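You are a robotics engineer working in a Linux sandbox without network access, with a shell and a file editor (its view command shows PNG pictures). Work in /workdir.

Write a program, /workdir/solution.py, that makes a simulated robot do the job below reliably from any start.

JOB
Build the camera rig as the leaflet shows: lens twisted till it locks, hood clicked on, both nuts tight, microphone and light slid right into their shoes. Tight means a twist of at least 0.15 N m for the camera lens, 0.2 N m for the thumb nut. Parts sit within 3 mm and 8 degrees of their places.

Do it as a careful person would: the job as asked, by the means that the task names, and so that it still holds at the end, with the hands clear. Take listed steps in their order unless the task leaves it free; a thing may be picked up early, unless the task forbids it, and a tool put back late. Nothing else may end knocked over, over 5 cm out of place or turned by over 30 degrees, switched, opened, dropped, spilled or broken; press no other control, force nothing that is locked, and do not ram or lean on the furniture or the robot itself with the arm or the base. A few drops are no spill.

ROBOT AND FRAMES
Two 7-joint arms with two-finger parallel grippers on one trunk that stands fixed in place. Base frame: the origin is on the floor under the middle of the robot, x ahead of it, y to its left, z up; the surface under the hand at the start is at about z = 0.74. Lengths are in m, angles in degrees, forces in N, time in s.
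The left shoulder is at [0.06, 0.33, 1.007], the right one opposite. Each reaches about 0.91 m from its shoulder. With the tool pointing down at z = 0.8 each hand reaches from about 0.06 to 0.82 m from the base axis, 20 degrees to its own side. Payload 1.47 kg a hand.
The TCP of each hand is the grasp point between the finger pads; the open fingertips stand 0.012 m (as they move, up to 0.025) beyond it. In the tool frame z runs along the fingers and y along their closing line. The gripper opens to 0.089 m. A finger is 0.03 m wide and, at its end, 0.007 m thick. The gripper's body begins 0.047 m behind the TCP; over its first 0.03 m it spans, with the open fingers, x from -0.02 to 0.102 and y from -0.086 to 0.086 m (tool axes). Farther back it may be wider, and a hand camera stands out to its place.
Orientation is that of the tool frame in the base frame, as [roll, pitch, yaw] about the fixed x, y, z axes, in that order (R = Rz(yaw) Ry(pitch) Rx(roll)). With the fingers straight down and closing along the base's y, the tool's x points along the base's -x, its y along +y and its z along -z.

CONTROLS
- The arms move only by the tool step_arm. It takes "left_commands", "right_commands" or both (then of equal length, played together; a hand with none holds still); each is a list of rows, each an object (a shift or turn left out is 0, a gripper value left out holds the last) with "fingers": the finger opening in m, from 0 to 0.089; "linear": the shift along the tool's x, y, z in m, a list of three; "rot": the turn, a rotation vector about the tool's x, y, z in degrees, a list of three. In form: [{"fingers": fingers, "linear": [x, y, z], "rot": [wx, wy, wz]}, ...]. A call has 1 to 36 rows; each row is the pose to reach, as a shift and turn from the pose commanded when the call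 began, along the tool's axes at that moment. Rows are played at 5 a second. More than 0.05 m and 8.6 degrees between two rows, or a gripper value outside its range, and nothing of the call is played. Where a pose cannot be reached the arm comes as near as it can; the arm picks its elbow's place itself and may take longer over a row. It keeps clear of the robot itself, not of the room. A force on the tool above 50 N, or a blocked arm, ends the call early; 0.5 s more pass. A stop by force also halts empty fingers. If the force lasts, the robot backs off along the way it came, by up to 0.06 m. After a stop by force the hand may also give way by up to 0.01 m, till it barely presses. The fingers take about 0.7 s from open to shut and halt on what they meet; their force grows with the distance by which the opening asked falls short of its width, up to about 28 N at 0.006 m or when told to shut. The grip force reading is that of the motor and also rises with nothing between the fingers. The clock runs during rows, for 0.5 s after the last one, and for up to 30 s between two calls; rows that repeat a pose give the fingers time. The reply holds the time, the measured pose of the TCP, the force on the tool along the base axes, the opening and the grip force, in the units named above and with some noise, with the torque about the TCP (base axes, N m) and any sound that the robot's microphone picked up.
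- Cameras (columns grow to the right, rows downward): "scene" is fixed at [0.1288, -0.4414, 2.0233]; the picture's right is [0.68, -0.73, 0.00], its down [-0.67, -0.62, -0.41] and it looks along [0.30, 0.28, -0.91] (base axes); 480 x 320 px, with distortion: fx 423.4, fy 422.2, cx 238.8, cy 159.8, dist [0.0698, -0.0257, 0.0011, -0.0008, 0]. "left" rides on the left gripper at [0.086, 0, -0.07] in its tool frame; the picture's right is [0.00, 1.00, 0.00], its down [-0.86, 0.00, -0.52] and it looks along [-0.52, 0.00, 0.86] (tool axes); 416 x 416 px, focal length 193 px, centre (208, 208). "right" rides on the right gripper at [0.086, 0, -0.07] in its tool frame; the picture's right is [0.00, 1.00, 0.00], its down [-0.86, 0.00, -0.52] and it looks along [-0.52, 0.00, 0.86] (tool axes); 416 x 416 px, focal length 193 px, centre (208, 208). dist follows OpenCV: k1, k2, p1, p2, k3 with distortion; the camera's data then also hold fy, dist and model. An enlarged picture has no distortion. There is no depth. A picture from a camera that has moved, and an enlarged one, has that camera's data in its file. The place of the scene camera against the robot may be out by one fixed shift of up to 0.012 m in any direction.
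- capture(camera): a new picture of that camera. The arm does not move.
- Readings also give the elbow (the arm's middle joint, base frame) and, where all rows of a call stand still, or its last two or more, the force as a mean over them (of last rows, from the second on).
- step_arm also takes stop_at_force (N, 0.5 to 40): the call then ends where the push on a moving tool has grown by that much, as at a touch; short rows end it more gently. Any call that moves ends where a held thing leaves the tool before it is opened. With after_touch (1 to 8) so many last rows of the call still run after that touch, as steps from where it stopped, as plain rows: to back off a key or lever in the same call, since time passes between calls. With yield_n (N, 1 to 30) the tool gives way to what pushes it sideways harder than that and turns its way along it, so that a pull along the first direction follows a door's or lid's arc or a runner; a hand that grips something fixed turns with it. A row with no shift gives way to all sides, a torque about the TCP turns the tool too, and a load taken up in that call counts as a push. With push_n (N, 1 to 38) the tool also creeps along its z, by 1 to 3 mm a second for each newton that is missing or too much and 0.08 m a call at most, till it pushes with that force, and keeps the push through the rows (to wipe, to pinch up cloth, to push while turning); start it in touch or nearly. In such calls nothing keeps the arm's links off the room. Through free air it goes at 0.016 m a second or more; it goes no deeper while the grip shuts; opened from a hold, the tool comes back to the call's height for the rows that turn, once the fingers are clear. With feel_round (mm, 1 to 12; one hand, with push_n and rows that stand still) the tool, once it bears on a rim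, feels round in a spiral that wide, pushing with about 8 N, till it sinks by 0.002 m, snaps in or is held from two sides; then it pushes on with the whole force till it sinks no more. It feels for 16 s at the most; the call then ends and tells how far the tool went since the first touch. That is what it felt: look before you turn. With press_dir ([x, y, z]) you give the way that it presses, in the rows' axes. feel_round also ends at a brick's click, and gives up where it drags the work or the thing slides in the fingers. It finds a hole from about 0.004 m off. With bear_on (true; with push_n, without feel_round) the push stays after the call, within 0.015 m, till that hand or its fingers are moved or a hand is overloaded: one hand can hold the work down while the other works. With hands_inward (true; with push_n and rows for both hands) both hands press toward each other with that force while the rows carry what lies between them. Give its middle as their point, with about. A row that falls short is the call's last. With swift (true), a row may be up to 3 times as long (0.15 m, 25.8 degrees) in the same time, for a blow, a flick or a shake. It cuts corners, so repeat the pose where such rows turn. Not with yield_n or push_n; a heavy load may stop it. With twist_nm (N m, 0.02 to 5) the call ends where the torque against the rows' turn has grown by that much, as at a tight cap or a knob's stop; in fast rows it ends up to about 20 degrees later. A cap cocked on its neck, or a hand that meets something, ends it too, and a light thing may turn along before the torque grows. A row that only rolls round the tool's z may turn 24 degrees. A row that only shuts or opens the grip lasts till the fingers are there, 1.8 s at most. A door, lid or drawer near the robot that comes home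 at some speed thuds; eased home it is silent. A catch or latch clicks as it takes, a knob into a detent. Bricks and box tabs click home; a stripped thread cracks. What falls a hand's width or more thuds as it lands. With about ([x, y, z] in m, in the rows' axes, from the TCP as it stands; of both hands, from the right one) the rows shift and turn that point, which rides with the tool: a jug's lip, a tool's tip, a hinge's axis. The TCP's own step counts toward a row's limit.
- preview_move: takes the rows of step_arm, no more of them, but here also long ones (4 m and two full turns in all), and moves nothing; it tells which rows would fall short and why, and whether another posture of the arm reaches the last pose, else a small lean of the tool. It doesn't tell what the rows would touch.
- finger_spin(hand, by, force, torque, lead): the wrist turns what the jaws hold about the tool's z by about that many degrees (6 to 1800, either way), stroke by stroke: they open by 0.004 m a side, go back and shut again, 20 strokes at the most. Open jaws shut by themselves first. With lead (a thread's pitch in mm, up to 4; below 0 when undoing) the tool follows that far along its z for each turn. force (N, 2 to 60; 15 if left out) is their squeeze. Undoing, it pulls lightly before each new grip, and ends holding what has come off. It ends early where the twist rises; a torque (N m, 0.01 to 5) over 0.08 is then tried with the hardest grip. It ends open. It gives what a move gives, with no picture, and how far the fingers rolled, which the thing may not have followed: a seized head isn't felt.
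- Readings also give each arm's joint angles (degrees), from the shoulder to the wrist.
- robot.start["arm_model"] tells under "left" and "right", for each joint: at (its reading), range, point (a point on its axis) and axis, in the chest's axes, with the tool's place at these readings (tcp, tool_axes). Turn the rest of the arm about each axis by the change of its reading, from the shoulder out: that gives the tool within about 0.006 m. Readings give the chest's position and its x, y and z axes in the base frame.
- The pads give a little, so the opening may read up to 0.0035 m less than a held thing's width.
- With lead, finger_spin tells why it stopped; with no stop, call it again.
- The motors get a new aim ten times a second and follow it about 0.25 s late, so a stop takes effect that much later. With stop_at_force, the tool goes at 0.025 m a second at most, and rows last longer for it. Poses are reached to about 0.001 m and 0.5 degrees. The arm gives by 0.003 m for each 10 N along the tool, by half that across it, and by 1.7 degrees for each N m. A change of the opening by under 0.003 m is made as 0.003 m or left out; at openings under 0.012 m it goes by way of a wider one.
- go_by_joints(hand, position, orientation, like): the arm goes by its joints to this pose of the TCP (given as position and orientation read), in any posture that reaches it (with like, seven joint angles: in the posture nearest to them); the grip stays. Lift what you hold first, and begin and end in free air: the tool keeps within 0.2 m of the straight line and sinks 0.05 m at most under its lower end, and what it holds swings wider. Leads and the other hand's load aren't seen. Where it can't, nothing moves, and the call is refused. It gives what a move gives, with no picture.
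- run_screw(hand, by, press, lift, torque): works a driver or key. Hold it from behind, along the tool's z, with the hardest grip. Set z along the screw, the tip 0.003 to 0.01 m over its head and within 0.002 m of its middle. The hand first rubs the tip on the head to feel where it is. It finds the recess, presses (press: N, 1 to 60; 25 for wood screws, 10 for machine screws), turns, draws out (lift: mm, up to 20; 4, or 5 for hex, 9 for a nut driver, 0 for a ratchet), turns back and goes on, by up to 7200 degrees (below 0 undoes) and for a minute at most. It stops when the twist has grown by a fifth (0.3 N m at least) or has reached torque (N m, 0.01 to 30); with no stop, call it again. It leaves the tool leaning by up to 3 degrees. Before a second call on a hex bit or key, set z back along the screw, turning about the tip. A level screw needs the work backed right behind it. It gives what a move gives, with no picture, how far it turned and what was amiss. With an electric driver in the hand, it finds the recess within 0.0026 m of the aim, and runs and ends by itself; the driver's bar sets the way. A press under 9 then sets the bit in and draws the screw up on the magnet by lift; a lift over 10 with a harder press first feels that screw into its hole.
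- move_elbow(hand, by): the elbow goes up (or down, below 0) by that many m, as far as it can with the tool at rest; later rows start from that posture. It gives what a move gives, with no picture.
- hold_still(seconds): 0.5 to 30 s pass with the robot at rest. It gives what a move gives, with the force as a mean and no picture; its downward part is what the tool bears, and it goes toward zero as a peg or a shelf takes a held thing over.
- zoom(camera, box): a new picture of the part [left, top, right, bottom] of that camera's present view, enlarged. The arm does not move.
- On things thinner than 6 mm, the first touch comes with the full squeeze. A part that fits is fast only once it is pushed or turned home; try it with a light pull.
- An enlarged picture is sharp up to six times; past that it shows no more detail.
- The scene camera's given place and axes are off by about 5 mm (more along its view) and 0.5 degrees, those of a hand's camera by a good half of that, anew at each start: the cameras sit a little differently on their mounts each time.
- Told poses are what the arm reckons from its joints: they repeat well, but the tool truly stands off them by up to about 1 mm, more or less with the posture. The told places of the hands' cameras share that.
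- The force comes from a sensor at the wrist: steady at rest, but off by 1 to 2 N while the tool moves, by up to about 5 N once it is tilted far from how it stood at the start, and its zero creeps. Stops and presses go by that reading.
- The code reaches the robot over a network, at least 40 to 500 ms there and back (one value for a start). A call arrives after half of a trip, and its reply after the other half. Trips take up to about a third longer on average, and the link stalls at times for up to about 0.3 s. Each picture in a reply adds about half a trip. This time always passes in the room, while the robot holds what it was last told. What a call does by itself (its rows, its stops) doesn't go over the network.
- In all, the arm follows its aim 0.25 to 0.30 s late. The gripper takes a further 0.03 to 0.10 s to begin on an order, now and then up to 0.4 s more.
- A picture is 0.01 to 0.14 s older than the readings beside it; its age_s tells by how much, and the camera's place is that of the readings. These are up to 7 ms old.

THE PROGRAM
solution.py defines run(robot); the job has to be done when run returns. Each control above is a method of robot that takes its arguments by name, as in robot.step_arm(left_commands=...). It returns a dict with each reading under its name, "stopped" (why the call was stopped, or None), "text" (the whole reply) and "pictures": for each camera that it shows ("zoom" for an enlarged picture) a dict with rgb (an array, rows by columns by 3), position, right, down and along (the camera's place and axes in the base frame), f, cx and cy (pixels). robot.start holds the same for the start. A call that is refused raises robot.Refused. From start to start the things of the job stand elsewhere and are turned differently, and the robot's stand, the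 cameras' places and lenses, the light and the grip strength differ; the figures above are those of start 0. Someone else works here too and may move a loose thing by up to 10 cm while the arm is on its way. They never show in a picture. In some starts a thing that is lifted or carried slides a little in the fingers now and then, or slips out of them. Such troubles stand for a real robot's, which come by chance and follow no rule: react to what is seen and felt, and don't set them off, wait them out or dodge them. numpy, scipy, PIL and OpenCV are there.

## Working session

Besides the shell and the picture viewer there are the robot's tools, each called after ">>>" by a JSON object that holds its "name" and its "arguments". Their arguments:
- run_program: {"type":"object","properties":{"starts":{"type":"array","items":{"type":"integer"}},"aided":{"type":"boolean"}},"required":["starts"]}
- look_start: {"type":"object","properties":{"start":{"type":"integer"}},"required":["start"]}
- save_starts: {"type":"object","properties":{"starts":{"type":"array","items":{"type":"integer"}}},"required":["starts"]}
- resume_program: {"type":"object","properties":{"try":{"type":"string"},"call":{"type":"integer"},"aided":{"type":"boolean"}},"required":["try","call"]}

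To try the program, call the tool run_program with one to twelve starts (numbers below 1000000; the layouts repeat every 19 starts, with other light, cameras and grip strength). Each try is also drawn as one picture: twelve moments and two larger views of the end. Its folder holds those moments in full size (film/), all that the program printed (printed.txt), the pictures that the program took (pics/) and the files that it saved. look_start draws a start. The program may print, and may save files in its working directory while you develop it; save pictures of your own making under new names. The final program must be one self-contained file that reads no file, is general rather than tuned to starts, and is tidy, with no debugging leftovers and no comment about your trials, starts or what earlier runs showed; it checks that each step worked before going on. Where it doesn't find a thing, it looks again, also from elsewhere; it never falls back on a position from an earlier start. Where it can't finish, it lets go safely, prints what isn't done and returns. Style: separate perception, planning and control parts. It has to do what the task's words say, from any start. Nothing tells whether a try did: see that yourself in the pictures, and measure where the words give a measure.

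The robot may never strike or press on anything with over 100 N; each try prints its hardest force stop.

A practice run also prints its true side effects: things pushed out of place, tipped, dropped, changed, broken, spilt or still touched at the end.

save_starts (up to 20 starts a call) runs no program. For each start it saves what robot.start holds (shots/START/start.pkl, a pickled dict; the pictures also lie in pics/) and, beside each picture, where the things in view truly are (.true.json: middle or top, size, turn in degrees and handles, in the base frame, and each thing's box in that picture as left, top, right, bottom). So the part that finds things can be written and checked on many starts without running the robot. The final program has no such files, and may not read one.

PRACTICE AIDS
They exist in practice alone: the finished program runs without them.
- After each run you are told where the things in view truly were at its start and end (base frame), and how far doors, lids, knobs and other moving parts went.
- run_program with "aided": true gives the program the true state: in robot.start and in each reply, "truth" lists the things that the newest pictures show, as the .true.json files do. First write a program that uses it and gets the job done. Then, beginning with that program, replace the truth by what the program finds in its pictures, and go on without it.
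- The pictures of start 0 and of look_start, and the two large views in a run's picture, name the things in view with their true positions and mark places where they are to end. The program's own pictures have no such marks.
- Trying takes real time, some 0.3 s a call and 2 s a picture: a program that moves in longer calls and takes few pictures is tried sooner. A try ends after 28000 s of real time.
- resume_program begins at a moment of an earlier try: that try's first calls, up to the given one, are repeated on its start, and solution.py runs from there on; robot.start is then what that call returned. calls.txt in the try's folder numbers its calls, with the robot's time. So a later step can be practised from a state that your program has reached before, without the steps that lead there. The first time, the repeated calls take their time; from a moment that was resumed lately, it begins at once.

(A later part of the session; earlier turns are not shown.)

```bash
cd /workdir && cat src/15_things.py src/30_vision.py
```

```text
ALONG_X = pose(np.column_stack([EY, EZ, EX]))
ALONG_Y = pose(np.column_stack([EX, EZ, -EY]))
SIDES = (-1, 1)


def base_shape():
    s = Shape().paint("slate").box((-130, 130), (-52.5, 52.5), (1, 13), 2.6).paint("red")
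    section = [(0, 13), (4, 13), (4, 21.75), (1.4, 21.75), (0, 18.55)]
    for y, half_x, half_y, arm in ((-17.5, 56.5, 22.5, 12), (32.5, 34.5, 11.5, 8)):
        for i, j in itertools.product(SIDES, SIDES):
            s.prism([(i * (half_x + u), z) for u, z in section], -y - j * (half_y - arm), -y - j * (half_y + 4), ALONG_Y)
            s.prism([(y + j * (half_y + u), z) for u, z in section], i * (half_x - arm), i * (half_x + 4), ALONG_X)
    for i in SIDES:
        at = shift(i * 0.108, -0.0175)
        s.paint("metal").turned([(3.8, 13), (3.8, 105.2), (3, 106.8)], at=at).circle(3.8, 13, at).circle(3, 106.8, at)
    return s


def camera_shape():
    s = Shape().paint("metal").box((-56, 56), (-33, 33), (0, 44), 4)
    s.paint("dark").box((-56, 56), (-22.5, 10.5), (4, 44.1), seen=False)
    for y in (-22.5, 10.5):
        s.line((-52, y, 44.1), (52, y, 44.1))
    s.box((-9, 9), (-6, 6), (44, 44.4))
    for x, radius, height in ((-42, 4.6, 35), (-25, 7.5, 34.5), (36, 8.5, 34.5)):
        s.cylinder(radius, 33, height, at=shift(x * MM, 0, 0.022) @ turn(EX, -90))
    return s.paint("metal").cylinder(27, 44, 50, 20.3)


def lens_shape():
    s = Shape().paint("metal").cylinder(20, 0, 4.8)
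    s.paint("dark").cylinder(27, 4.8, 40.8).turned([(27.4, 18), (27.4, 34)]).cylinder(24.4, 40.8, 46.5)
    return s.circle(23.2, 47.3).paint("glass").cylinder(17.9, 47.2, 47.4)


def hood_shape():
    return Shape().cylinder(28.95, 0, 21.8, 24.85)


def battery_shape():
    return Shape().paint("blue").box((-33.9, 33.9), (-10.9, 10.9), (0, 50), 2.7)


def grip_shape():
    s = Shape().paint("wood").turned([(14.1, 0), (16.1, 18.5), (16.85, 37), (16.1, 55.5), (14.1, 73.8)])
    return s.circle(14.1, 0).circle(14.1, 73.8).circle(4.25, 0).circle(4.25, 73.8)


def bar_shape():
    s = Shape().paint("slate").box((-125, 125), (-25, 25), (0, 8.9), 0.65).paint("metal")
    for i in SIDES:
        s.circle(4.45, 0, shift(i * 0.108)).circle(4.45, 8.9, shift(i * 0.108))
        at = shift(i * 0.048)
        s.box((-14.6, 14.6), (20.4, 24.3), (8.9, 15.7), at=at)
        for k in SIDES:
            s.prism([(k * 14.6, -1), (k * 14.6, 20.4), (k * 6.8, 20.4), (k * 6.8, 3.2), (k * 8.8, -1)], 12.6, 15.7, at)
            s.box((k * 10.6, k * 14.6), (-1, 20.4), (8.9, 12.6), seen=False, at=at)
            s.line((k * 14.6, -1, 8.9), (k * 14.6, 20.4, 8.9), at=at)
    return s


def nut_shape():
    return Shape().paint("red").cylinder(13.45, 0, 13.8).circle(4.15, 0).circle(4.15, 13.8)


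def foot_shape(y):
    outline = [(-10, y - 10), (10, y - 10), (10, y + 8.5), (8.5, y + 10), (-8.5, y + 10), (-10, y + 8.5)]
    return Shape().prism(outline, 0, 3).box((-6, 6), (y - 7.3, y + 7.3), (3, 13.4))


def microphone_shape():
    at = shift(z=0.0233) @ turn(EX, -90)
    s = foot_shape(3.3).cylinder(9.9, 7.35, 39.1, at=at).paint("red").cylinder(10, 12.1, 15.4, at=at)
    foam = [(6.55, -38.9), (9.75, -38), (12.1, -35.7), (12.95, -32.5), (12.95, 5.3), (12.5, 6.7), (11.6, 7.35)]
    return s.paint("slate").turned(foam, at=at)


def light_shape():
    s = foot_shape(-0.3).box((-34.9, 34.9), (-4.3, 11.6), (13.2, 59.8), 1.7)
    s.paint("panel").box((-30.3, 30.3), (-4.5, -4.3), (17, 58)).paint("dark")
    s.box((-34.9, 34.9), (-11.9, -4.3), (13.2, 17))
    for i in SIDES:
        s.box((i * 31.8, i * 34.9), (-11.9, -4.3), (17, 51.6)).box((i * 28.2, i * 31.8), (-11.9, -8.9), (17, 49.6))
    return s


def filter_shape():
    plate = [(-28, 0), (28, 0), (30.9, 2.9), (30.9, 43.6), (-30.9, 43.6), (-30.9, 2.9)]
    return Shape().paint("wood").prism(plate, -1.6, 1.6, ALONG_Y).box((-11.6, 11.6), (-1.6, 1.6), (43.6, 59.4))


def finger_tip(gap):
    """How far the fingertips stand beyond the TCP at an opening."""
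    return np.sqrt(0.055 ** 2 - (gap / 2 - 0.008935) ** 2) - 0.030039


def gripper_boxes(gap):
    """The +y half of the gripper as boxes in the tool frame: x, y and z spans and a margin, in mm."""
    g, t = gap / 2 / MM, finger_tip(gap) / MM
    return [((-16, 16), (g, g + 6.5), (t - 42, t - 3), 1), ((-13, 13), (g, g + 6.5), (t - 3, t), 1),
            ((-8, 8), (g + 6, g + 13), (t - 45, t - 9), 1.5), ((-14, 14), (g, g + 20), (t - 60, t - 42), 3),
            ((-8, 8), (g, g + 32), (t - 72, t - 52), 4), ((-8, 8), (0, g + 44), (t - 104, t - 64), 5),
            ((-24, 24), (0, 51), (-80, -47), 5), ((-38, 38), (0, 51), (-150, -80), 6),
            ((-57, -33), (0, 16), (-122, -84), 6), ((70, 106), (0, 14), (-105, -66), 6),
            ((30, 90), (0, 14), (-135, -95), 6), ((-42, 42), (0, 42), (-290, -150), 8)]


def gripper_shape(gap):
    s = Shape()
    for (xs, ys, zs, _), side in itertools.product(gripper_boxes(gap)[:7], SIDES):
        s.box(xs, side * np.array(ys), zs, seen=False)
    return s


class Pinch:
    """A pair of opposite faces to take a thing by; in mm.

    The fingertips pass the middle by one of the depths. The cost marks pinches that hold less well.
    """

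    def __init__(self, middle, axis, width, depths, cost=0.0, leans=(0,)):
        self.middle, self.axis, self.width = np.array(middle) * MM, axis, width * MM
        self.depths, self.cost, self.leans = np.array(depths) * MM, cost, leans


class Kind:
    """A kind of part: its shape, its pinches, its symmetry about z, and the ways it can lie."""

    def __init__(self, shape, pinches, fold=1, tipped=()):
        self.shape, self.pinches, self.fold = shape, pinches, fold
        self.round = fold > 2
        self.cloud = shape.cloud()
        corners = np.vstack(shape.solids)
        self.middle = (corners.min(0) + corners.max(0)) / 2
        self.radius = np.linalg.norm(corners - self.middle, axis=1).max()
        self.twins = [turn(EZ, 360 * k / fold) for k in range(fold)]
        self.rests = [np.eye(4)]
        for axis, degrees in tipped:
            rest = turn(axis, degrees) @ shift(*-self.middle)
            self.rests.append(raised(rest, -apply(rest, corners)[:, 2].min()))


def make_kinds():
    return {
        "base": Kind(base_shape(), [Pinch((0, 32.5, 17), EX, 77, (2.5,))]),
        "battery": Kind(battery_shape(), [Pinch((0, 0, 34), EY, 22, (8,)), Pinch((0, 0, 34), EX, 68, (8,), 0.5),
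                                          Pinch((0, 0, 25), EX, 68, (2, 7), 1), Pinch((0, 0, 25), EZ, 50, (7,), 1)],
                        2, [(EX, 90), (EY, 90), (EX, 180)]),
        "camera": Kind(camera_shape(), [Pinch((5.5, 0, 26), EY, 66, (12,)), Pinch((-45, 19, 22), EZ, 44, (11,)),
                                        Pinch((45, 19, 22), EZ, 44, (11,)), Pinch((-45, -19, 22), EZ, 44, (11,), 1),
                                        Pinch((45, -19, 22), EZ, 44, (11,), 1)],
                       1, [(EX, 90), (EX, -90), (EX, 180), (EY, 90), (EY, -90)]),
        "lens": Kind(lens_shape(), [Pinch((0, 0, 27), EY, 54, (12, 7))], 12, [(EX, 90), (EX, 180)]),
        "hood": Kind(hood_shape(), [Pinch((0, 0, 14), EY, 58, (9, 6, 2.5))], 12, [(EX, 90)]),
        "grip": Kind(grip_shape(), [Pinch((0, 0, 42), EY, 32, (15, 9))], 12, [(EX, 90)]),
        "bar": Kind(bar_shape(), [Pinch((0, 0, 4.5), EY, 50, (8, 3), 0, (0, -10, 10, -16, 16, -22, 22))], 1, [(EX, 180)]),
        "nut": Kind(nut_shape(), [Pinch((0, 0, 8), EY, 27, (4.5,))], 12, [(EX, 90)]),
        "microphone": Kind(microphone_shape(), [Pinch((0, -6, 23.3), EX, 26, (9, 4))], 1, [(EY, 95), (EY, -95)]),
        "light": Kind(light_shape(), [Pinch((0, 0, 42), EX, 70, (12, 6)), Pinch((0, 3.6, 46), EY, 16, (8,), 1)],
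                      1, [(EX, 90), (EX, -90), (EY, 90), (EY, -90), (EX, 180)]),
        "filter": Kind(filter_shape(), [Pinch((0, 0, 53), EY, 3.2, (6.5,)), Pinch((0, 0, 53), EX, 23.2, (6.5,), 1.5),
                                        Pinch((0, 0, 18), EX, 62, (0.5, 10), 3)], 2, [(EX, 90)]),
    }


class Thing:
    """One part and what is known of it. Its seat is its place on its host, the part that takes it."""

    def __init__(self, name, kind, host=None, seat=None):
        self.name, self.kind, self.host, self.seat = name, kind, host, seat
        self.pose = None
        self.hand, self.grasp = None, None
        self.fitted = False

    def middle(self):
        return apply(self.pose, self.kind.middle)

    def cloud(self):
        return apply(self.pose, self.kind.cloud)

    def goal(self):
        return self.host.pose @ self.seat


def make_things():
    """The parts of the leaflet by name. On the base, x runs along it and -y is the lens side."""
    kinds, things = make_kinds(), {}
    for name, host, seat in [
            ("base", None, None),
            ("battery", "base", shift(0, 0.0325, 0.013)),
            ("camera", "base", shift(0, 0.0045, 0.046) @ turn(EX, 90)),
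            ("lens", "camera", shift(z=0.0452)),
            ("hood", "lens", shift(z=0.041)),
            ("left grip", "base", shift(-0.108, -0.0175, 0.013)),
            ("right grip", "base", shift(0.108, -0.0175, 0.013)),
            ("bar", "base", shift(0, -0.0175, 0.087)),
            ("left nut", "base", shift(-0.108, -0.0175, 0.096)),
            ("right nut", "base", shift(0.108, -0.0175, 0.096)),
            ("microphone", "bar", shift(-0.048, 0.0071, 0.009)),
            ("light", "bar", shift(0.048, 0.0107, 0.009)),
            ("filter", "light", shift(0, -0.0065, 0.017))]:
        things[name] = Thing(name, kinds[name.split()[-1]], things.get(host), seat)
    return things

# ======================================================================================
# Perception: pictures and the fitting of edges
# ======================================================================================

class View:
    """A picture of a hand's camera, with the pose of that hand and what stood in front of it."""

    def __init__(self, picture, hand, tool, gap):
        self.hand, self.tool, self.gap = hand, tool, gap
        self.rgb = np.asarray(picture["rgb"])
        self.image = cv2.GaussianBlur(np.sqrt(self.rgb.astype(np.float32) + 4) * 16, (0, 0), 0.7)
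        self.f = float(picture["f"])
        self.centre = np.array([picture["cx"], picture["cy"]], float) - 0.5

    def project(self, points):
        """Pixels of points given in the camera's frame."""
        return points[..., :2] / np.maximum(points[..., 2:], 1e-3) * self.f + self.centre

    def holds(self, pixels, margin=0):
        size = np.array(self.rgb.shape[1::-1]) - 1
        return ((pixels >= margin) & (pixels <= size - margin)).all(-1)

    def sample(self, image, pixels):
        pixels = pixels.astype(np.float32)
        return cv2.remap(image, pixels[..., 0], pixels[..., 1], cv2.INTER_LINEAR, borderMode=cv2.BORDER_REPLICATE)


class Outline:
    """The edges of one shape in one view. placing(x) is the shape's pose in the camera's frame."""

    CONTRAST = 2.0

    def __init__(self, view, shape, placing, covers=()):
        self.view, self.shape, self.placing, self.covers = view, shape, placing, covers

    def trace(self, x):
        """Works out which edge points show when the unknowns are x."""
        t = self.placing(x)
        points, across = self.shape.outline(inverse(t)[:3, 3])
        seen = apply(t, points)
        keep = self.view.holds(self.view.project(seen), 4) & (seen[:, 2] > 0.03)
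        for shape, at in self.covers:
            if keep.any():
                keep[keep] = ~shape.hides(apply(inverse(at), seen[keep]), inverse(at)[:3, 3], 1.0 * MM)
        self.points, seen = points[keep], seen[keep]
        self.normals = unit((across[keep] @ t[:3, :3].T)[:, :2])
        self.scale = self.view.f / seen[:, 2]

    def pixels(self, x):
        return self.view.project(apply(self.placing(x), self.points))

    def search(self, x, reach):
        """Finds for each point the picture's edge within that many metres across it."""
        start = self.pixels(x)
        self.found, self.strength = start, np.zeros(len(start))
        if not len(start):
            return
        window = np.maximum(reach * self.scale, 1.5)[:, None]
        half = int(min(window.max(), 60)) + 2
        steps = np.arange(-half, half + 1.0)
        line = start[:, None] + steps[:, None] * self.normals[:, None]
        side = self.normals[:, None, ::-1] * (1, -1)
        profile = sum(self.view.sample(self.view.image, line + k * side) for k in (-1.5, 0, 1.5)) / 3
        slope = np.linalg.norm(np.gradient(profile, axis=1), axis=2) / np.sqrt(3)
        left, middle, right = slope[:, :-2], slope[:, 1:-1], slope[:, 2:]
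        peak = (middle >= left) & (middle > right) & (np.abs(steps[1:-1]) <= window)
        merit = peak * np.sqrt(middle) * np.exp(-(steps[1:-1] / window) ** 2)
        pick = np.arange(len(start)), merit.argmax(1)
        a, b, c = left[pick], middle[pick], right[pick]
        offset = steps[1:-1][pick[1]] + np.clip(0.5 * (c - a) / np.maximum(2 * b - a - c, 1e-6), -0.5, 0.5)
        self.found = start + offset[:, None] * self.normals
        self.strength = (merit[pick] > 0) * np.clip((b - 0.4 * self.CONTRAST) / self.CONTRAST, 0, 1)

    def misfit(self, x):
        """How far each point is from its edge, in metres."""
        return np.sum((self.pixels(x) - self.found) * self.normals, 1) / self.scale


def fit_edges(outlines, spread, reaches):
    """Finds the unknowns that lay the outlines on the pictures' edges.

    spread is how far each unknown may be expected from 0; reaches are the search distances in mm,
    one for each round. Gives the unknowns, their errors, and the share of points that lie on an edge.
    """
    spread = np.array(spread, float)
    x, normal = np.zeros(len(spread)), np.eye(len(spread))
    support = 0.0
    for reach in np.array(reaches) * MM:
        for outline in outlines:
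            outline.trace(x)
            outline.search(x, reach)
        used = [o for o in outlines if len(o.points)]
        if not used:
            return x, spread, 0.0
        strength = np.concatenate([o.strength for o in used])
        pixel = 1 / np.concatenate([o.scale for o in used])
        noise = np.hypot(pixel, 0.25 * MM)

        def misfit(v):
            return np.concatenate([o.misfit(v) for o in used])

        r = misfit(x)
        jacobian = np.column_stack([(misfit(x + 1e-3 * d) - r) / 1e-3 for d in np.diag(spread)])
        step = np.zeros(len(x))
        for width in (0.6, 0.45, 0.3, 0.3):
            weight = strength / noise ** 2 / (1 + ((r + jacobian @ step) / np.hypot(width * reach, 0.5 * pixel)) ** 2) ** 2
            normal = jacobian.T @ (jacobian * weight[:, None]) + np.eye(len(x))
            step = -np.linalg.solve(normal, jacobian.T @ (weight * r) + x / spread)
        x = x + step * spread
        support = np.mean(strength * (np.abs(r + jacobian @ step) < np.hypot(0.4 * MM, 0.9 * pixel)))
    return x, spread * np.sqrt(np.diag(np.linalg.inv(normal))), support
```

```bash
cd /workdir && cat src/40_kin.py src/60_arms.py dev/tools.py dev/e9.py dev/lay.py dev/show.py
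```

```text
# ======================================================================================
# Planning: arm kinematics
# ======================================================================================

def rotations(axis, angles):
    """A stack of rotations about the y axis (1) or the z axis (2); angles in radians."""
    c, s = np.cos(angles), np.sin(angles)
    r = np.zeros(np.shape(angles) + (3, 3))
    i, j = (2, 0) if axis == 1 else (0, 1)
    r[..., axis, axis] = 1
    r[..., i, i] = r[..., j, j] = c
    r[..., j, i], r[..., i, j] = s, -s
    return r


class Kinematics:
    """Forward and closed-form inverse kinematics of one arm; the last joint is the free one."""

    UPPER = np.array([0.0525, 0, 0.293])
    FORE = np.array([-0.0775, 0, 0.3425])
    HAND = np.array([-0.076, 0, 0.2468])
    TOOL = np.diag([-1.0, -1.0, 1.0])

    def __init__(self, start, hand):
        model = start["arm_model"][hand]
        self.shoulder = np.array(start["chest position"]) + model["point"][0]
        self.limits = np.array(model["range"], float)
        self.side = 1.0 if hand == "left" else -1.0
        self.signs = np.where(np.arange(7) % 2 == 0, np.sign(model["axis"][0][2]), 1.0)

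    def forward(self, joints):
        """The tool's pose, and the places of the shoulder, the elbow and the wrist."""
        q = np.radians(joints) * self.signs
        r = rotations(2, q[0]) @ rotations(1, q[1]) @ rotations(2, q[2])
        elbow = self.shoulder + r @ self.UPPER
        r = r @ rotations(1, q[3])
        wrist = elbow + r @ self.FORE
        r = r @ rotations(2, q[4]) @ rotations(1, q[5])
        tool = pose(r @ rotations(2, q[6]) @ self.TOOL, wrist + r @ self.HAND)
        return tool, np.array([self.shoulder, elbow, wrist])

    def postures(self, tool):
        """All postures that reach a pose, and how awkward each is."""
        q7 = np.radians(np.arange(-172.0, 173.0, 2.0))
        r6 = tool[:3, :3] @ self.TOOL @ rotations(2, -q7)
        span = tool[:3, 3] - r6 @ self.HAND - self.shoulder
        a, b = np.linalg.norm(self.UPPER), np.linalg.norm(self.FORE)
        bend = (np.sum(span ** 2, 1) - a * a - b * b) / (2 * a * b)
        keep = np.abs(bend) < 0.985
        q7, r6, u, bend = q7[keep], r6[keep], unit(span[keep]), np.arccos(bend[keep])
        q4 = bend + np.arctan2(*self.UPPER[::2]) - np.arctan2(*self.FORE[::2])
        r4 = rotations(1, q4)
        u3 = unit(self.UPPER + r4 @ self.FORE)
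        v3 = np.cross(EY, u3)
        along, across = np.sum(r4[:, :, 2] * u3, 1), np.sum(r4[:, :, 2] * v3, 1)
        y6 = r6[:, :, 1]
        lean = np.sum(y6 * u, 1)
        e1 = unit(y6 - lean[:, None] * u)
        c = -along * lean / (across * np.sqrt(np.maximum(1 - lean ** 2, 1e-12)))
        s = np.sqrt(np.maximum(1 - c ** 2, 0))
        found, costs = [], []
        for way in (1, -1):
            v = c[:, None] * e1 + way * s[:, None] * np.cross(u, e1)
            r3 = np.stack([u, v, np.cross(u, v)], 2) @ np.stack([u3, v3, np.cross(u3, v3)], 1)
            wrist = np.swapaxes(r3 @ r4, 1, 2) @ r6
            q5 = np.arctan2(-wrist[:, 0, 1], wrist[:, 1, 1])
            q6 = np.arctan2(-wrist[:, 2, 0], wrist[:, 2, 2])
            level = unit(np.cross(EZ, u))
            swivel = np.degrees(np.arctan2(r3[:, 2, 1], np.sum(r3[:, :, 1] * level, 1)))
            for flip in (1, -1):
                q2 = flip * np.arccos(np.clip(r3[:, 2, 2], -1, 1))
                q1 = np.arctan2(flip * r3[:, 1, 2], flip * r3[:, 0, 2])
                q3 = np.arctan2(flip * r3[:, 2, 1], -flip * r3[:, 2, 0])
                q = np.degrees(np.column_stack([q1, q2, q3, q4, q5, q6, q7])) * self.signs
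                room = np.minimum(q - self.limits[:, 0], self.limits[:, 1] - q)
                good = (np.abs(c) < 1) & (room.min(1) > 4) & (np.abs(swivel) < 100)
                cost = (((swivel + self.side * 10) / 50) ** 2 + (q[:, 2] / 130) ** 2 + (q[:, 4] / 130) ** 2
                        + np.sum((np.maximum(35 - room, 0) / 20) ** 2, 1)
                        + (np.maximum(35 - np.degrees(bend), 0) / 15) ** 2
                        + (np.maximum(20 - q[:, 5], 0) / 40) ** 2)
                found.append(q[good])
                costs.append(cost[good])
        return np.vstack(found), np.concatenate(costs)

    def best(self, tool, near=None, weight=1.0):
        """The most comfortable posture for a pose and its cost; None if there is none."""
        q, cost = self.postures(tool)
        if not len(q):
            return None, np.inf
        moved = 0 if near is None else weight * np.sum(((q - near) / 150) ** 2, 1)
        k = np.argmin(cost + moved)
        return q[k], cost[k]



# ======================================================================================
# Control: the arms
# ======================================================================================

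class Arms:
    """The robot's calls, in poses of the base frame. aim is the pose that each hand was last told."""

    OPEN = 0.088

    def __init__(self, robot):
        self.robot, self.reading = robot, robot.start
        self.aim = {hand: self.pose(hand) for hand in HANDS}

    def pose(self, hand):
        rotation = Rotation.from_euler("xyz", self.reading[hand + "_orientation"], degrees=True)
        return pose(rotation.as_matrix(), self.reading[hand + "_position"])

    def joints(self, hand):
        return np.array(self.reading[hand + "_joint angles"], float)

    def gap(self, hand):
        return float(np.clip(self.reading[hand + "_finger_gap"], 0, 0.089))

    def heard(self, *sounds):
        lines = [line for line in self.reading["text"].split("\n") if line.startswith("heard")]
        return any(sound in line for sound in sounds for line in lines)

    def call(self, control, **arguments):
        try:
            self.reading = getattr(self.robot, control)(**arguments)
        except self.robot.Refused as refusal:
            raise Trouble(f"{control} was refused: {refusal}") from refusal
        stopped = self.reading["stopped"]
        if stopped and "passed its limit" in stopped:
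            self.aim = {hand: self.pose(hand) for hand in HANDS}
            raise Trouble("a hand ran into something")
        return stopped

    def play(self, hand, poses, fingers=None, **options):
        """Plays one row for each pose; gives why the call stopped, or None."""
        start = self.aim[hand]
        rows = [{"linear": step[:3, 3].tolist(), "rot": rotation_vector(step).tolist()}
                for step in (inverse(start) @ p for p in poses)]
        if fingers is not None:
            rows[0]["fingers"] = float(np.clip(fingers, 0, self.OPEN))
        stopped = self.call("step_arm", **{hand + "_commands": rows}, **options)
        here = self.pose(hand)
        if stopped and "row's line" in stopped:
            line = [blend(a, b, s) for a, b in zip([start] + poses, poses) for s in np.linspace(0, 1, 9)]
            self.aim[hand] = min(line, key=lambda p: np.dot(difference(p, here), (1, MM)))
        elif stopped or "push_n" in options or difference(here, poses[-1])[0] > 12 * MM:
            self.aim[hand] = here
        else:
            self.aim[hand] = poses[-1]
        return stopped

    def follow(self, hand, poses, stride=0.025, sweep=6.0, fingers=None, **options):
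        """Goes along straight lines through the poses, by so many metres and degrees a row at most."""
        rows = []
        for a, b in zip([self.aim[hand]] + poses, poses):
            n = int(max(np.array(difference(a, b)) / (stride, sweep))) + 1
            rows += [blend(a, b, (k + 1) / n) for k in range(n)]
        rows.append(rows[-1])
        for k in range(0, len(rows), 34):
            stopped = self.play(hand, rows[k:k + 34], fingers, **options)
            if stopped:
                return stopped
        return None

    def glide(self, hand, poses, fingers=None, **options):
        """A move through free air, which has to arrive."""
        stopped = self.follow(hand, poses, fingers=fingers, **options)
        distance, angle = difference(self.pose(hand), poses[-1])
        if stopped or distance > 4 * MM or angle > 3:
            self.aim[hand] = self.pose(hand)
            raise Trouble(f"the {hand} hand did not get to its pose ({stopped or 'it fell short'})")

    def touch(self, hand, target, force, stride=0.004):
        """Goes toward a pose till the push has grown by the force; tells whether it touched."""
        return bool(self.follow(hand, [target], stride, stop_at_force=force))

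    def swing(self, hand, target, joints):
        """Goes to a pose by the joints, into the posture given."""
        angles = Rotation.from_matrix(target[:3, :3]).as_euler("xyz", degrees=True)
        stopped = self.call("go_by_joints", hand=hand, position=target[:3, 3].tolist(),
                            orientation=angles.tolist(), like=joints.tolist())
        arrived = not stopped and difference(self.pose(hand), target)[0] < 4 * MM
        self.aim[hand] = target if arrived else self.pose(hand)
        if not arrived:
            raise Trouble(f"the {hand} arm did not get to its pose ({stopped or 'it fell short'})")

    def set_fingers(self, hand, gap):
        self.play(hand, [self.aim[hand]], gap)
        return self.gap(hand)

    def feel(self, hand):
        """The force and the torque on a hand at rest."""
        self.call("hold_still", seconds=0.6)
        return np.array(self.reading[hand + "_mean force"]), np.array(self.reading[hand + "_ft_torque"])

    def press(self, hand, direction, force, poses=None, **options):
        """Presses along a direction of the base frame, standing still or along the poses."""
        way = self.aim[hand][:3, :3].T @ direction
        return self.play(hand, poses or [self.aim[hand]] * 5, push_n=force, press_dir=way.tolist(), **options)

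    def spin(self, hand, degrees, torque, lead):
        """Turns what the jaws hold about the tool's z, stroke by stroke; gives the robot's report."""
        self.call("finger_spin", hand=hand, by=degrees, force=28, torque=torque, lead=lead)
        self.aim[hand] = self.pose(hand)
        return self.reading["text"]
import sys,pickle,glob
sys.path.insert(0,'/workdir'); sys.path.insert(0,'/workdir/dev')
from lib import *
from show import sheet
np.set_printoptions(precision=4,suppress=True,linewidth=200)
def load(n):
    return pickle.load(open(glob.glob(f'/workdir/runs/{n}_*')[0]+'/shots.pkl','rb'))
def told(s):
    return pose(np.column_stack([s['right'],s['down'],s['along']]),s['position'])
def proj(s,P,C=None):
    c=apply(inverse(told(s) if C is None else C),P)
    return c[...,:2]/c[...,2:]*s['f']+[s['cx'],s['cy']]
def rect(s,T,xr,yr,ppm=4,step=10,C=None,gamma=1):
    xs=np.arange(xr[0],xr[1],1/ppm);ys=np.arange(yr[1],yr[0],-1/ppm)
    X,Y=np.meshgrid(xs,ys)
    uv=proj(s,apply(T,np.stack([X,Y,0*X],-1)*MM),C).astype(np.float32)-0.5
    im=cv2.remap(s['rgb'],uv[...,0],uv[...,1],cv2.INTER_CUBIC)
    im=(255*(im/255.)**gamma).astype(np.uint8)
    ov=im.copy()
    for x in range(int(np.ceil(xr[0]/step))*step,int(xr[1]),step):
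        u=int(round((x-xr[0])*ppm));cv2.line(ov,(u,0),(u,im.shape[0]),(0,255,0) if x else (255,0,255),1)
    for y in range(int(np.ceil(yr[0]/step))*step,int(yr[1]),step):
        v=int(round((yr[1]-y)*ppm));cv2.line(ov,(0,v),(im.shape[1],v),(0,255,0) if y else (255,0,255),1)
    im=cv2.addWeighted(im,0.75,ov,0.25,0)
    for x in range(int(np.ceil(xr[0]/step))*step,int(xr[1]),step):
        if x%(2*step)==0: cv2.putText(im,str(x),(int((x-xr[0])*ppm),im.shape[0]-3),0,0.35,(255,255,0))
    for y in range(int(np.ceil(yr[0]/step))*step,int(yr[1]),step):
        if y%(2*step)==0: cv2.putText(im,str(y),(0,int((yr[1]-y)*ppm)),0,0.35,(255,255,0))
    return im
NOM=pose(np.array([[0,-0.8559,-0.5172],[1,0,0],[0,-0.5172,0.8559]]),[0.0864,0,-0.0697])
NOM[:3,:3]=Rotation.from_matrix(NOM[:3,:3]).as_matrix()
def ortho(T):
    T=T.copy();T[:3,:3]=Rotation.from_matrix(T[:3,:3]).as_matrix();return T
def mkview(s): 
    v=View(s,s['hand'],s['tools'][s['hand']],s['gaps'][s['hand']]); v.told=ortho(told(s)); return v
def overlay(o,x,scale=2,gamma=0.7):
    im=cv2.resize((255*(o.view.rgb/255.)**gamma).astype(np.uint8),None,fx=scale,fy=scale,interpolation=cv2.INTER_CUBIC)
    o.trace(x)
    for p in o.pixels(x):
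        q=((p+0.5)*scale-0.5)*16
        cv2.circle(im,(int(q[0]),int(q[1])),14,(0,255,0),-1,cv2.LINE_AA,4)
    return im
def survey_poses():
    out=[]
    for hand,ys in (('left',(0.16,-0.03)),('right',(-0.22,-0.41))):
        for k,y in enumerate(ys):
            for cx,tilt in ((0.44,0),(0.60,12),(0.74,24))[::1 if k==0 else -1]:
                R=turn(EY,-tilt)@turn(EZ,180)@DOWN
                out.append((hand,pose(R[:3,:3],np.array([cx,y,1.10])-R[:3,:3]@CAM[:3,3])))
    return out
def run(robot):
    x=X(robot)
    x.go('right',PARK['right'],None)
    B=[t for t in robot.start['truth'] if t['name']=='rig base'][0]; c=np.array(B['centre'])*[1,1,0]+[0,0,0.76]
    for hand in HANDS:
        for h,T in survey_poses():
            if h==hand and x.go(h,T,None): x.cap(h,'survey')
        s=1 if hand=='left' else -1
        for yaw,tilt,d in((180,20,0.3),(90,20,0.24),(270,20,0.3),(35*s,15,0.24),(180+45*s,42,0.3)):
            u=unit((c-x.K[hand].shoulder)*[1,1,0])
            T=x.lookpose(c,turn(np.cross(u,EZ),tilt)@turn(EZ,yaw+np.degrees(np.arctan2(u[1],u[0])))@DOWN,d)
            if T[2,3]<0.90: T=x.lookpose(c,T,d+(0.90-T[2,3])/-(T@CAM)[2,2])
            if x.go(hand,T,None): x.zoom(hand,c,0.26,'calib')
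        x.go(hand,PARK[hand],None)
    x.shots[0]['start_truth']=robot.start['truth']
    x.save()
import json,glob,numpy as np,cv2
def truth(n):
    out=[]
    for f in sorted(glob.glob(f'/workdir/shots/{n}/pics/*.true.json')):
        for t in json.load(open(f))['things']:
            if not any(o['name']==t['name'] and o['centre']==t['centre'] for o in out): out.append(t)
    return out
if __name__=='__main__':
    ims=[]
    for n in range(19):
        im=np.full((300,400,3),255,np.uint8)
        P=lambda x,y:(int(200-(y+0.13)*420),int(300-(x-0.28)*420))
        for t in truth(n):
            c=np.array(t['centre'][:2]);a=np.radians(t['yaw']);u=np.array([np.cos(a),np.sin(a)]);v=np.array([-u[1],u[0]])
            w,d=t['size'][0]/2,t['size'][1]/2
            job=any(k in t['name'] for k in('rig base','video','battery','top bar','grip','micro','amber','lens','thumb'))
            if 'leaflet' in t['name']: d*=0.62
            cv2.polylines(im,[np.array([P(*(c+i*w*u+j*d*v)) for i,j in((1,1),(1,-1),(-1,-1),(-1,1))])],True,(0,0,0) if job else (0,0,255),1)
            cv2.putText(im,t['name'].split()[-1][:4],P(*c),0,0.33,(200,0,0) if job else (0,0,255))
            if t['name']=='rig base':
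                cv2.polylines(im,[np.array([P(*(c+i*u+j*v)) for i,j in((.05,-.05),(.05,-.125),(-.05,-.125),(-.05,-.05))])],True,(0,160,0),1)
                print(n,t['centre'],t['yaw'],t['foot_top_z'])
        cv2.putText(im,str(n),(2,14),0,0.5,(0,0,0)); cv2.rectangle(im,(0,0),(399,299),(128,128,128)); ims.append(im)
    ims.append(ims[0]*0)
    cv2.imwrite('/workdir/pics/m.png',np.vstack([np.hstack(ims[k:k+4]) for k in range(0,20,4)]))
import sys,pickle,numpy as np
from PIL import Image,ImageDraw
def sheet(ims,tags,cols,out='/workdir/pics/m.png',gamma=0.7,scale=1):
    ims=[Image.fromarray((255*(np.asarray(i)/255.)**gamma).astype(np.uint8)) for i in ims]
    ims=[i.resize((int(i.width*scale),int(i.height*scale)),Image.BICUBIC) for i in ims]
    w=max(i.width for i in ims);h=max(i.height for i in ims)
    M=Image.new('RGB',(w*cols,h*((len(ims)+cols-1)//cols)));d=ImageDraw.Draw(M)
    for k,i in enumerate(ims):
        M.paste(i,(k%cols*w,k//cols*h)); d.text((k%cols*w+2,k//cols*h+2),str(tags[k]),fill=(255,255,0))
    M.save(out)
if __name__=='__main__':
    import glob
    d=glob.glob(f'/workdir/runs/{sys.argv[1]}_*')[0]
    S=pickle.load(open(d+'/shots.pkl','rb'))
    idx=eval(sys.argv[4]) if len(sys.argv)>4 else range(len(S))
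    sheet([S[i]['rgb'] for i in idx],[f"{i} {S[i]['tag']}" for i in idx],int(sys.argv[2]),scale=float(sys.argv[3]))
```

```bash
cd /workdir && cat dev/x1.py dev/x2.py dev/x3.py dev/start0.py; cat dev/e5.py dev/e6.py dev/e7.py dev/e8.py dev/e4.py; cat start0/pics/000_scene.true.json | head -c 3000; ls runs
```

```text
import time, pickle
np.set_printoptions(precision=4,suppress=True,linewidth=200)
DOWN=pose(np.diag([-1.,1,-1]))
CAM=pose(np.array([[0,-0.8559,-0.5172],[1,0,0],[0,-0.5172,0.8559]]),[0.0864,0,-0.0697])
class X:
    def __init__(s,robot):
        s.r=robot; s.last=robot.start; s.shots=[]
        s.aim={h:s.pose(h) for h in HANDS}
        s.K={h:Kinematics(robot.start if 'arm_model' in robot.start else START0,h) for h in HANDS}
    def pose(s,h):
        return pose(Rotation.from_euler('xyz',s.last[h+'_orientation'],degrees=True).as_matrix(),s.last[h+'_position'])
    def q(s,h): return np.array(s.last[h+'_joint angles'])
    def rep(s,tag,h,T=None):
        L=s.last;P=s.pose(h)
        e='' if T is None else 'err %s %s'%(np.round((P[:3,3]-T[:3,3])*1000,1),np.round(rotation_vector(P@inverse(T)),1))
        print(tag,h,'t',L['t'],P[:3,3],e,'F',L[h+'_force'],L[h+'_ft_torque'],'gap',L[h+'_finger_gap'],L[h+'_gripper_force'],(L['stopped'] or '')[:75],[k for k in L['text'].split('\n') if not k.startswith(('left','right','chest','t:','stopped'))] or '')
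    def path(s,h,Ts,f=None,pad=1,tag='path',**kw):
        T0=inverse(s.aim[h])
        rows=[]
        for T in list(Ts)+[Ts[-1]]*pad:
            d=T0@T
            rows.append(dict(linear=[float(a) for a in d[:3,3]],rot=[float(a) for a in rotation_vector(d)]))
            if f is not None: rows[-1]['fingers']=f
        s.last=s.r.step_arm(**{h+'_commands':rows},**kw)
        st=s.last['stopped']
        if not st and 'push_n' not in kw and 'yield_n' not in kw: s.aim[h]=Ts[-1]
        elif st and "row's line" in st:
            P=s.pose(h);W=[s.aim[h]]+list(Ts)
            C=[blend(a,b,u) for a,b in zip(W,W[1:]) for u in np.linspace(0,1,21)]
            s.aim[h]=min(C,key=lambda c:np.hypot(difference(c,P)[0],difference(c,P)[1]*0.001))
        else: s.aim[h]=s.pose(h)
        if tag: s.rep(tag,h,Ts[-1])
        return s.last
    def move(s,h,T,f=None,v=0.03,w=7,tag='move',**kw):
        while True:
            T0=s.aim[h]; d,a=difference(T0,T)
            n=max(1,int(np.ceil(max(d/v,a/w))))
            s.path(h,[blend(T0,T,k/n) for k in range(1,min(n,34)+1)],f,tag=tag,**kw)
            if n<=34 or s.last['stopped']: return s.last
    def fine(s,h,T):
        s.move(h,T,tag=None);s.hold(0.5);s.rep('fine',h,T)
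    def hold(s,t=0.5):
        s.last=s.r.hold_still(seconds=t)
    def grip(s,h,f,n=3):
        s.last=s.r.step_arm(**{h+'_commands':[dict(fingers=f)]*n}); s.rep('grip',h)
    def go(s,h,T,tag='go'):
        q,c=s.K[h].best(T,s.q(h),0.3)
        if q is None: print('no ik',h,T[:3,3]); return False
        try:
            s.last=s.r.go_by_joints(hand=h,position=[float(a) for a in T[:3,3]],orientation=[float(a) for a in Rotation.from_matrix(T[:3,:3]).as_euler('xyz',degrees=True)],like=[float(a) for a in q])
        except s.r.Refused as e:
            print('refused',h,T[:3,3],q,e); return False
        s.aim[h]=T
        if tag: s.rep(tag,h,T); print('   dq',np.round(s.q(h)-q,1),q.round())
        return True
    def lookpose(s,pt,R,dist):
        T=R.copy(); T[:3,3]=np.array(pt)-R[:3,:3]@(CAM[:3,3]+CAM[:3,2]*dist); return T
    def zoom(s,h,pt,size,tag=''):
        c=apply(inverse(s.pose(h)@CAM),pt)
        u,v=208+193*c[:2]/c[2]
        r=min(208,max(35,193*size/c[2]/2))
        u=np.clip(u,r,416-r);v=np.clip(v,r,416-r)
        L=s.r.zoom(camera=h,box=[int(u-r),int(v-r),int(u-r)+int(2*r),int(v-r)+int(2*r)])
        return s.keep(L['pictures']['zoom'],h,tag,L)
    def keep(s,p,h,tag,L):
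        p=dict(p);p.update(tag=tag,hand=h,tools={k:s.pose(k) for k in HANDS},gaps={k:s.last[k+'_finger_gap'] for k in HANDS},truth=L.get('truth'),q={k:s.q(k) for k in HANDS})
        s.shots.append(p); return p
    def cap(s,h,tag=''):
        L=s.r.capture(camera=h); return s.keep(L['pictures'][h],h,tag,L)
    def save(s): pickle.dump(s.shots,open('shots.pkl','wb'))
import warnings; warnings.simplefilter('ignore')
def tip(g): return 0.012+np.sqrt(0.055**2-(0.035465-(0.0888-g)/2)**2)-0.042039
def tru(robot,name,k=0):
    t=[t for t in robot.start['truth'] if t['name']==name][k]
    return flat_pose(t['centre'][0],t['centre'][1],t['yaw'],t['foot_top_z'][0])
BASE0=flat_pose(0.5717,-0.1401,-98.65)
def look(x,h,pt,size,tag=''):
    x.zoom(h,pt,size,tag)
def truths(L,names):
    for t in L.get('truth') or []:
        if any(n in t['name'] for n in names): print('   truth',{k:v for k,v in t.items() if k not in('box',)})
def opened(x,h,g): x.last=x.r.step_arm(**{h+'_commands':[dict(fingers=g)]}); x.rep('open',h)
def pick(x,h,G,w,up=0.15,extra=0.02):
    back=G@shift(z=-0.06)
    x.go(h,raised(back,0.12),None); x.move(h,back,f=min(0.089,w+extra),tag=None); x.move(h,G,tag=None,v=0.015,stop_at_force=6)
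    if x.last['stopped']: x.rep('STOP',h,G)
    x.grip(h,0.0,1); G=x.pose(h)
    x.move(h,raised(G,up),tag=None,v=0.02); return G
def flips(x,h,*Ts):
    c=[sum(x.K[h].best(T@turn(EZ,f))[1] for T in Ts) for f in (0,180)]
    print('flip costs',c); return turn(EZ,0 if c[0]<=c[1] else 180)
PARK={'left':shift(0.35,0.35,1.1)@turn(EZ,60)@DOWN,'right':shift(0.35,-0.4,1.1)@turn(EZ,-60)@DOWN}
def lens_geo(B):
    gl=shift(z=0.028)@turn(EY,50)@DOWN@shift(z=-0.008)
    M=B@shift(0,-0.041,0.046)@turn(EX,90)
    a=max(range(0,360,90),key=lambda a:-(M@turn(EZ,a)@gl)[2,2])
    M=M@turn(EZ,a)
    return gl,lambda out,tw: M@shift(z=out)@turn(EZ,-tw)@gl
def felt(x,h,B,tag,zero=None,pt=None,t=0.6):
    x.hold(t); F=np.array(x.last[h+'_mean force']); M=np.array(x.last[h+'_ft_torque'])
    if zero is not None: F=F-zero[0]; M=M-zero[1]
    P=x.pose(h)[:3,3]
    if pt is not None: M=M+np.cross(P-apply(B,pt),F)
    print(tag,'p',(apply(inverse(B),P)*1000).round(1),'F',(F@B[:3,:3]).round(1),'M',(M@B[:3,:3]).round(2),x.last[h+'_finger_gap'])
    return F,M
def snd(x):
    k=[k for k in x.last['text'].split('\n') if not k.startswith(('left','right','chest','t:','stops so'))]
    if k: print('   >>',[a[:200] for a in k])
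def hood_geo(B):
    gl=shift(z=0.014)@turn(EY,50)@DOWN@shift(z=0.003-tip(0.056))
    M=B@shift(0,-0.081,0.046)@turn(EX,90)
    a=max(range(0,360,90),key=lambda a:-(M@turn(EZ,a)@gl)[2,2])
    M=M@turn(EZ,a)
    return gl,lambda out,tw=0: M@shift(z=out)@turn(EZ,-tw)@gl
START0={'arm_model': {'left': {'at': [34.74, -10.98, 4.0, 109.5, 0.77, 81.6, -141.37], 'range': [[-175.0, 175.0], [-116.0, 118.0], [-175.0, 175.0], [-3.0, 181.0], [-175.0, 175.0], [-95.0, 178.0], [-175.0, 175.0]], 'point': [[0.06, 0.33, 0.0], [0.06, 0.33, 0.0], [0.0142, 0.3618, 0.2876], [0.0543, 0.3295, 0.2976], [0.3276, 0.1104, 0.3233], [0.3276, 0.1104, 0.3233], [0.3868, 0.0632, 0.2261]], 'axis': [[0.0, 0.0, -1.0], [0.5699, 0.8217, 0.0], [0.1565, -0.1085, -0.9817], [0.6247, 0.7807, 0.0133], [-0.7734, 0.6163, 0.1486], [0.6232, 0.7821, -0.0001], [0.0021, -0.0015, 1.0]], 'slides': [False, False, False, False, False, False, False], 'tcp': [0.3865, 0.0634, 0.0763], 'tool_axes': [[-1.0, -0.0014, 0.0021], [-0.0014, 1.0, 0.0015], [-0.0021, 0.0015, -1.0]]}, 'right': {'at': [62.47, -32.76, -43.69, 123.83, -22.18, 81.85, -152.96], 'range': [[-175.0, 175.0], [-116.0, 118.0], [-175.0, 175.0], [-3.0, 181.0], [-175.0, 175.0], [-95.0, 178.0], [-175.0, 175.0]], 'point': [[0.06, -0.33, 0.0], [0.06, -0.33, 0.0], [-0.0133, -0.4706, 0.2464], [0.0336, -0.459, 0.267], [0.358, -0.3263, 0.2889], [0.358, -0.3263, 0.2889], [0.4256, -0.2918, 0.1918]], 'axis': [[0.0, 0.0, 1.0], [-0.8868, 0.4622, 0.0], [-0.2501, -0.4798, 0.841], [-0.3728, 0.8493, 0.3737], [0.8815, 0.4499, -0.1431], [-0.4546, 0.8907, 0.0], [-0.0013, -0.0006, -1.0]], 'slides': [False, False, False, False, False, False, False], 'tcp': [0.4254, -0.2919, 0.042], 'tool_axes': [[-1.0, 0.0, 0.0013], [0.0, 1.0, -0.0006], [-0.0013, -0.0006, -1.0]]}}, 'chest position': [0.0001, 0.0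, 1.007]}
def lens_geo(B):
    gl=shift(z=0.028)@turn(EY,50)@DOWN@shift(z=-0.008)
    M=B@shift(0,-0.041,0.046)@turn(EX,90)
    a=max(range(0,360,90),key=lambda a:-(M@turn(EZ,a)@gl)[2,2])
    M=M@turn(EZ,a)
    return gl,lambda out,tw: M@shift(z=out)@turn(EZ,-tw)@gl
def run(robot):
    x=X(robot);B=BASE0
    x.hold()
    L=flat_pose(0.4286,-0.1860,0)
    gl,at=lens_geo(B)
    G=L@turn(EZ,105)@gl
    pick(x,'right',G,0.054)
    x.zoom('right',apply(x.pose('right'),[0,0,0.01]),0.12,'lens')
    x.go('right',raised(at(0.03,0),0.12)); x.move('right',at(0.03,0)); x.cap('right','front')
    x.go('left',x.lookpose(apply(B,[0,-0.05,0.046]),B@turn(EZ,180)@turn(EY,0)@DOWN,0.22)); 
    x.fine('right',at(0.01,-20)); x.cap('right','front'); x.zoom('left',apply(B,[0,-0.05,0.046]),0.14)
    x.hold();x.rep('h','right')
    x.save()
def run(robot):
    x=X(robot);B=BASE0
    gl,at=lens_geo(B); pt=[0,-0.07,0.046]
    x.move('left',shift(0.02,0.08,0.1)@x.pose('left'),tag=None)
    x.go('left',x.lookpose(apply(B,[0,-0.045,0.046]),B@turn(EZ,0)@turn(EY,-40)@DOWN,0.30),None)
    z=felt(x,'right',B,'zero')
    for o in (5,4,3,2,1,0,-1):
        x.move('right',at(o*MM,-20),tag=None); snd(x); felt(x,'right',B,'in %d'%o,z,pt)
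    for k in range(8):
        for t in (0,20):
            x.move('right',at(-1*MM,t),tag=None,w=3,twist_nm=0.25); snd(x); F,M=felt(x,'right',B,'%d tw %d'%(k,t),z,pt)
            if x.last['stopped'] or abs((M@B[:3,:3])[1])>0.2: x.zoom('left',apply(B,[0,-0.05,0.046]),0.14); x.save(); return
        x.move('right',at(2*MM,20),tag=None); felt(x,'right',B,'pull',z,pt)
        x.zoom('left',apply(B,[0,-0.05,0.046]),0.14)
        x.move('right',at(-1*MM,20),tag=None)
        x.last=robot.step_arm(right_commands=[dict(fingers=0.064)]); snd(x)
        x.move('right',at(0,-20),tag=None); snd(x)
        x.last=robot.step_arm(right_commands=[dict(fingers=0.0)]); felt(x,'right',B,'regrip',z,pt)
    x.save()
def run(robot):
    x=X(robot);B=BASE0
    x.hold()
    opened(x,'right',0.07); x.move('right',x.pose('right')@shift(z=-0.06),tag=None); x.move('right',raised(x.pose('right'),0.1),tag=None)
    T=x.aim['left'];out=[]
    for k in range(1,13):
        x.move('left',shift(0.0003*k)@T,tag=None); out.append((x.pose('left')[:3,3]-T[:3,3])*1000)
    print(np.array(out).T.round(1))
    rng=np.random.default_rng(0)
    for mode in (0,1):
        out=[]
        for k in range(10):
            P=shift(*rng.uniform(-0.004,0.004,3))@T
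            x.move('left',P,tag=None) if mode==0 else x.go('left',P,None)
            out.append((x.pose('left')[:3,3]-P[:3,3])*1000)
        print(np.array(out).T.round(1))
    x.go('left',PARK['left'],None)
    gl,at=hood_geo(B)
    G=flat_pose(0.3959,-0.2798,0)@turn(EZ,105)@gl
    pick(x,'right',G,0.058)
    x.go('right',raised(at(0.04),0.12),None); x.move('right',at(0.04),tag=None); x.fine('right',at(0.015))
    H=B@shift(-0.045,-0.0175,0.045+tip(0.044))@turn(EY,-25)@DOWN
    if apply(inverse(B)@H,[0.1,0,0])[0]>-0.045: H=H@turn(EZ,180)
    x.go('left',H@shift(z=-0.14),None); x.move('left',H@shift(z=-0.06),f=0.056,tag=None)
    x.cap('left');x.cap('right')
    x.save()
def run(robot):
    x=X(robot);B=BASE0
    x.hold()
    gl,at=hood_geo(B); pt=[0,-0.09,0.046]
    z=felt(x,'right',B,'zero')
    x.move('right',at(8*MM),tag=None); felt(x,'right',B,'at',z,pt)
    d=x.aim['right'][:3,:3].T@B[:3,1]
    x.last=robot.step_arm(right_commands=[{}]*5,push_n=20,feel_round=2,press_dir=[float(a) for a in d]); snd(x); print(x.last['t'])
    x.aim['right']=x.pose('right')
    felt(x,'right',B,'after',z,pt);print('      left',np.array(x.last['left_force'])@B[:3,:3],apply(inverse(B),x.pose('left')[:3,3])*1000,x.last['left_finger_gap'])
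    x.zoom('left',apply(B,[0,-0.07,0.046]),0.12)
    P=x.pose('right')
    for o in (1.5,3,4.5):
        x.move('right',pose(position=-B[:3,1]*o*MM)@P,tag=None); snd(x); felt(x,'right',B,'out %.1f'%o,z,pt)
    x.zoom('left',apply(B,[0,-0.07,0.046]),0.12)
    x.save()
def run(robot):
    x=X(robot);B=BASE0
    x.go('left',PARK['left'],None)
    # battery
    O=tru(robot,'battery pack'); g=shift(z=0.028+tip(0.022))@DOWN
    G=O@g; G=G@flips(x,'right',G)
    pick(x,'right',G,0.022)
    P=B@shift(0,0.0325,0.013)@g; P=P@flips(x,'right',P)
    x.go('right',raised(P,0.15),None); x.fine('right',raised(P,0.02))
    x.move('right',raised(P,-0.003),v=0.004,stop_at_force=10,tag='down')
    x.hold(); x.rep('held','right')
    x.move('right',raised(P,0.004),v=0.004,stop_at_force=5,tag='pull')
    x.move('right',raised(P,-0.003),v=0.004,stop_at_force=4,tag='down')
    opened(x,'right',0.04); x.move('right',raised(P,0.15),tag=None)
    # camera
    C=tru(robot,'video camera')
    ga=shift(0.012,0,0.015+tip(0.068))@DOWN
    U=B@shift(0,-0.0175+0.022,0.013+0.034)@turn(EX,90)
    gb=shift(-0.039,0.017+tip(0.044),0.022)@turn(EX,-90)@DOWN
    best=None
    for fa,fb,yaw,tilt in itertools.product((0,180),(0,180),range(-180,180,15),(35,45,55)):
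        H=shift(0.42,0.0,1.0)@turn(EZ,yaw)@turn(EX,tilt)
        a=ga@turn(EZ,fa);b=gb@turn(EZ,fb)
        c=x.K['right'].best(C@a)[1]+x.K['right'].best(H@a)[1]+x.K['left'].best(H@b)[1]+x.K['left'].best(U@b)[1]
        if abs(yaw)<=30 and(best is None or c<best[0]): best=(c,fa,fb,yaw,tilt,H,a,b)
    print(best[:5]); H,a,b=best[5:]
    pick(x,'right',C@a,0.068)
    x.go('right',H@a)
    x.go('left',H@b@shift(z=-0.12))
    x.move('left',H@b@shift(z=-0.05),f=0.066)
    x.cap('left','before')
    x.move('left',H@b,v=0.01,stop_at_force=6)
    x.hold(); x.rep('r','right');x.rep('l','left')
    x.grip('left',0.0,1); x.rep('r','right')
    x.cap('left','both');x.cap('right','both');x.cap('scene') if 0 else None
    opened(x,'right',0.089)
    x.move('right',H@a@shift(z=-0.12),v=0.02); x.rep('l','left')
    x.cap('right','after');x.cap('left','after')
    x.go('right',PARK['right'],None)
    P=U@b
    x.go('left',raised(P,0.15)); x.fine('left',raised(P,0.02)); x.cap('left','above')
    x.move('left',raised(P,-0.004),v=0.004,stop_at_force=10,tag='down')
    x.hold(); x.rep('held','left')
    x.move('left',raised(P,0.004),v=0.004,stop_at_force=8,tag='pull')
    x.move('left',raised(P,-0.004),v=0.004,stop_at_force=4,tag='down')
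    opened(x,'left',0.06); x.move('left',raised(P,0.15),tag=None)
    x.cap('left','end')
    x.save()
002_start0
003_start0
004_start0
005_start2
006_start0
007_start0
008_start0
009_start0
010_start0
011_start0
012_start0
013_start0
014_start0
015_start0
016_start0
017_start0
018_start0
019_start0
020_start11
020_start12
020_start14
020_start16
020_start18
020_start2
020_start3
020_start5
020_start6
020_start9cat: start0/pics/000_scene.true.json: No such file or directory
```

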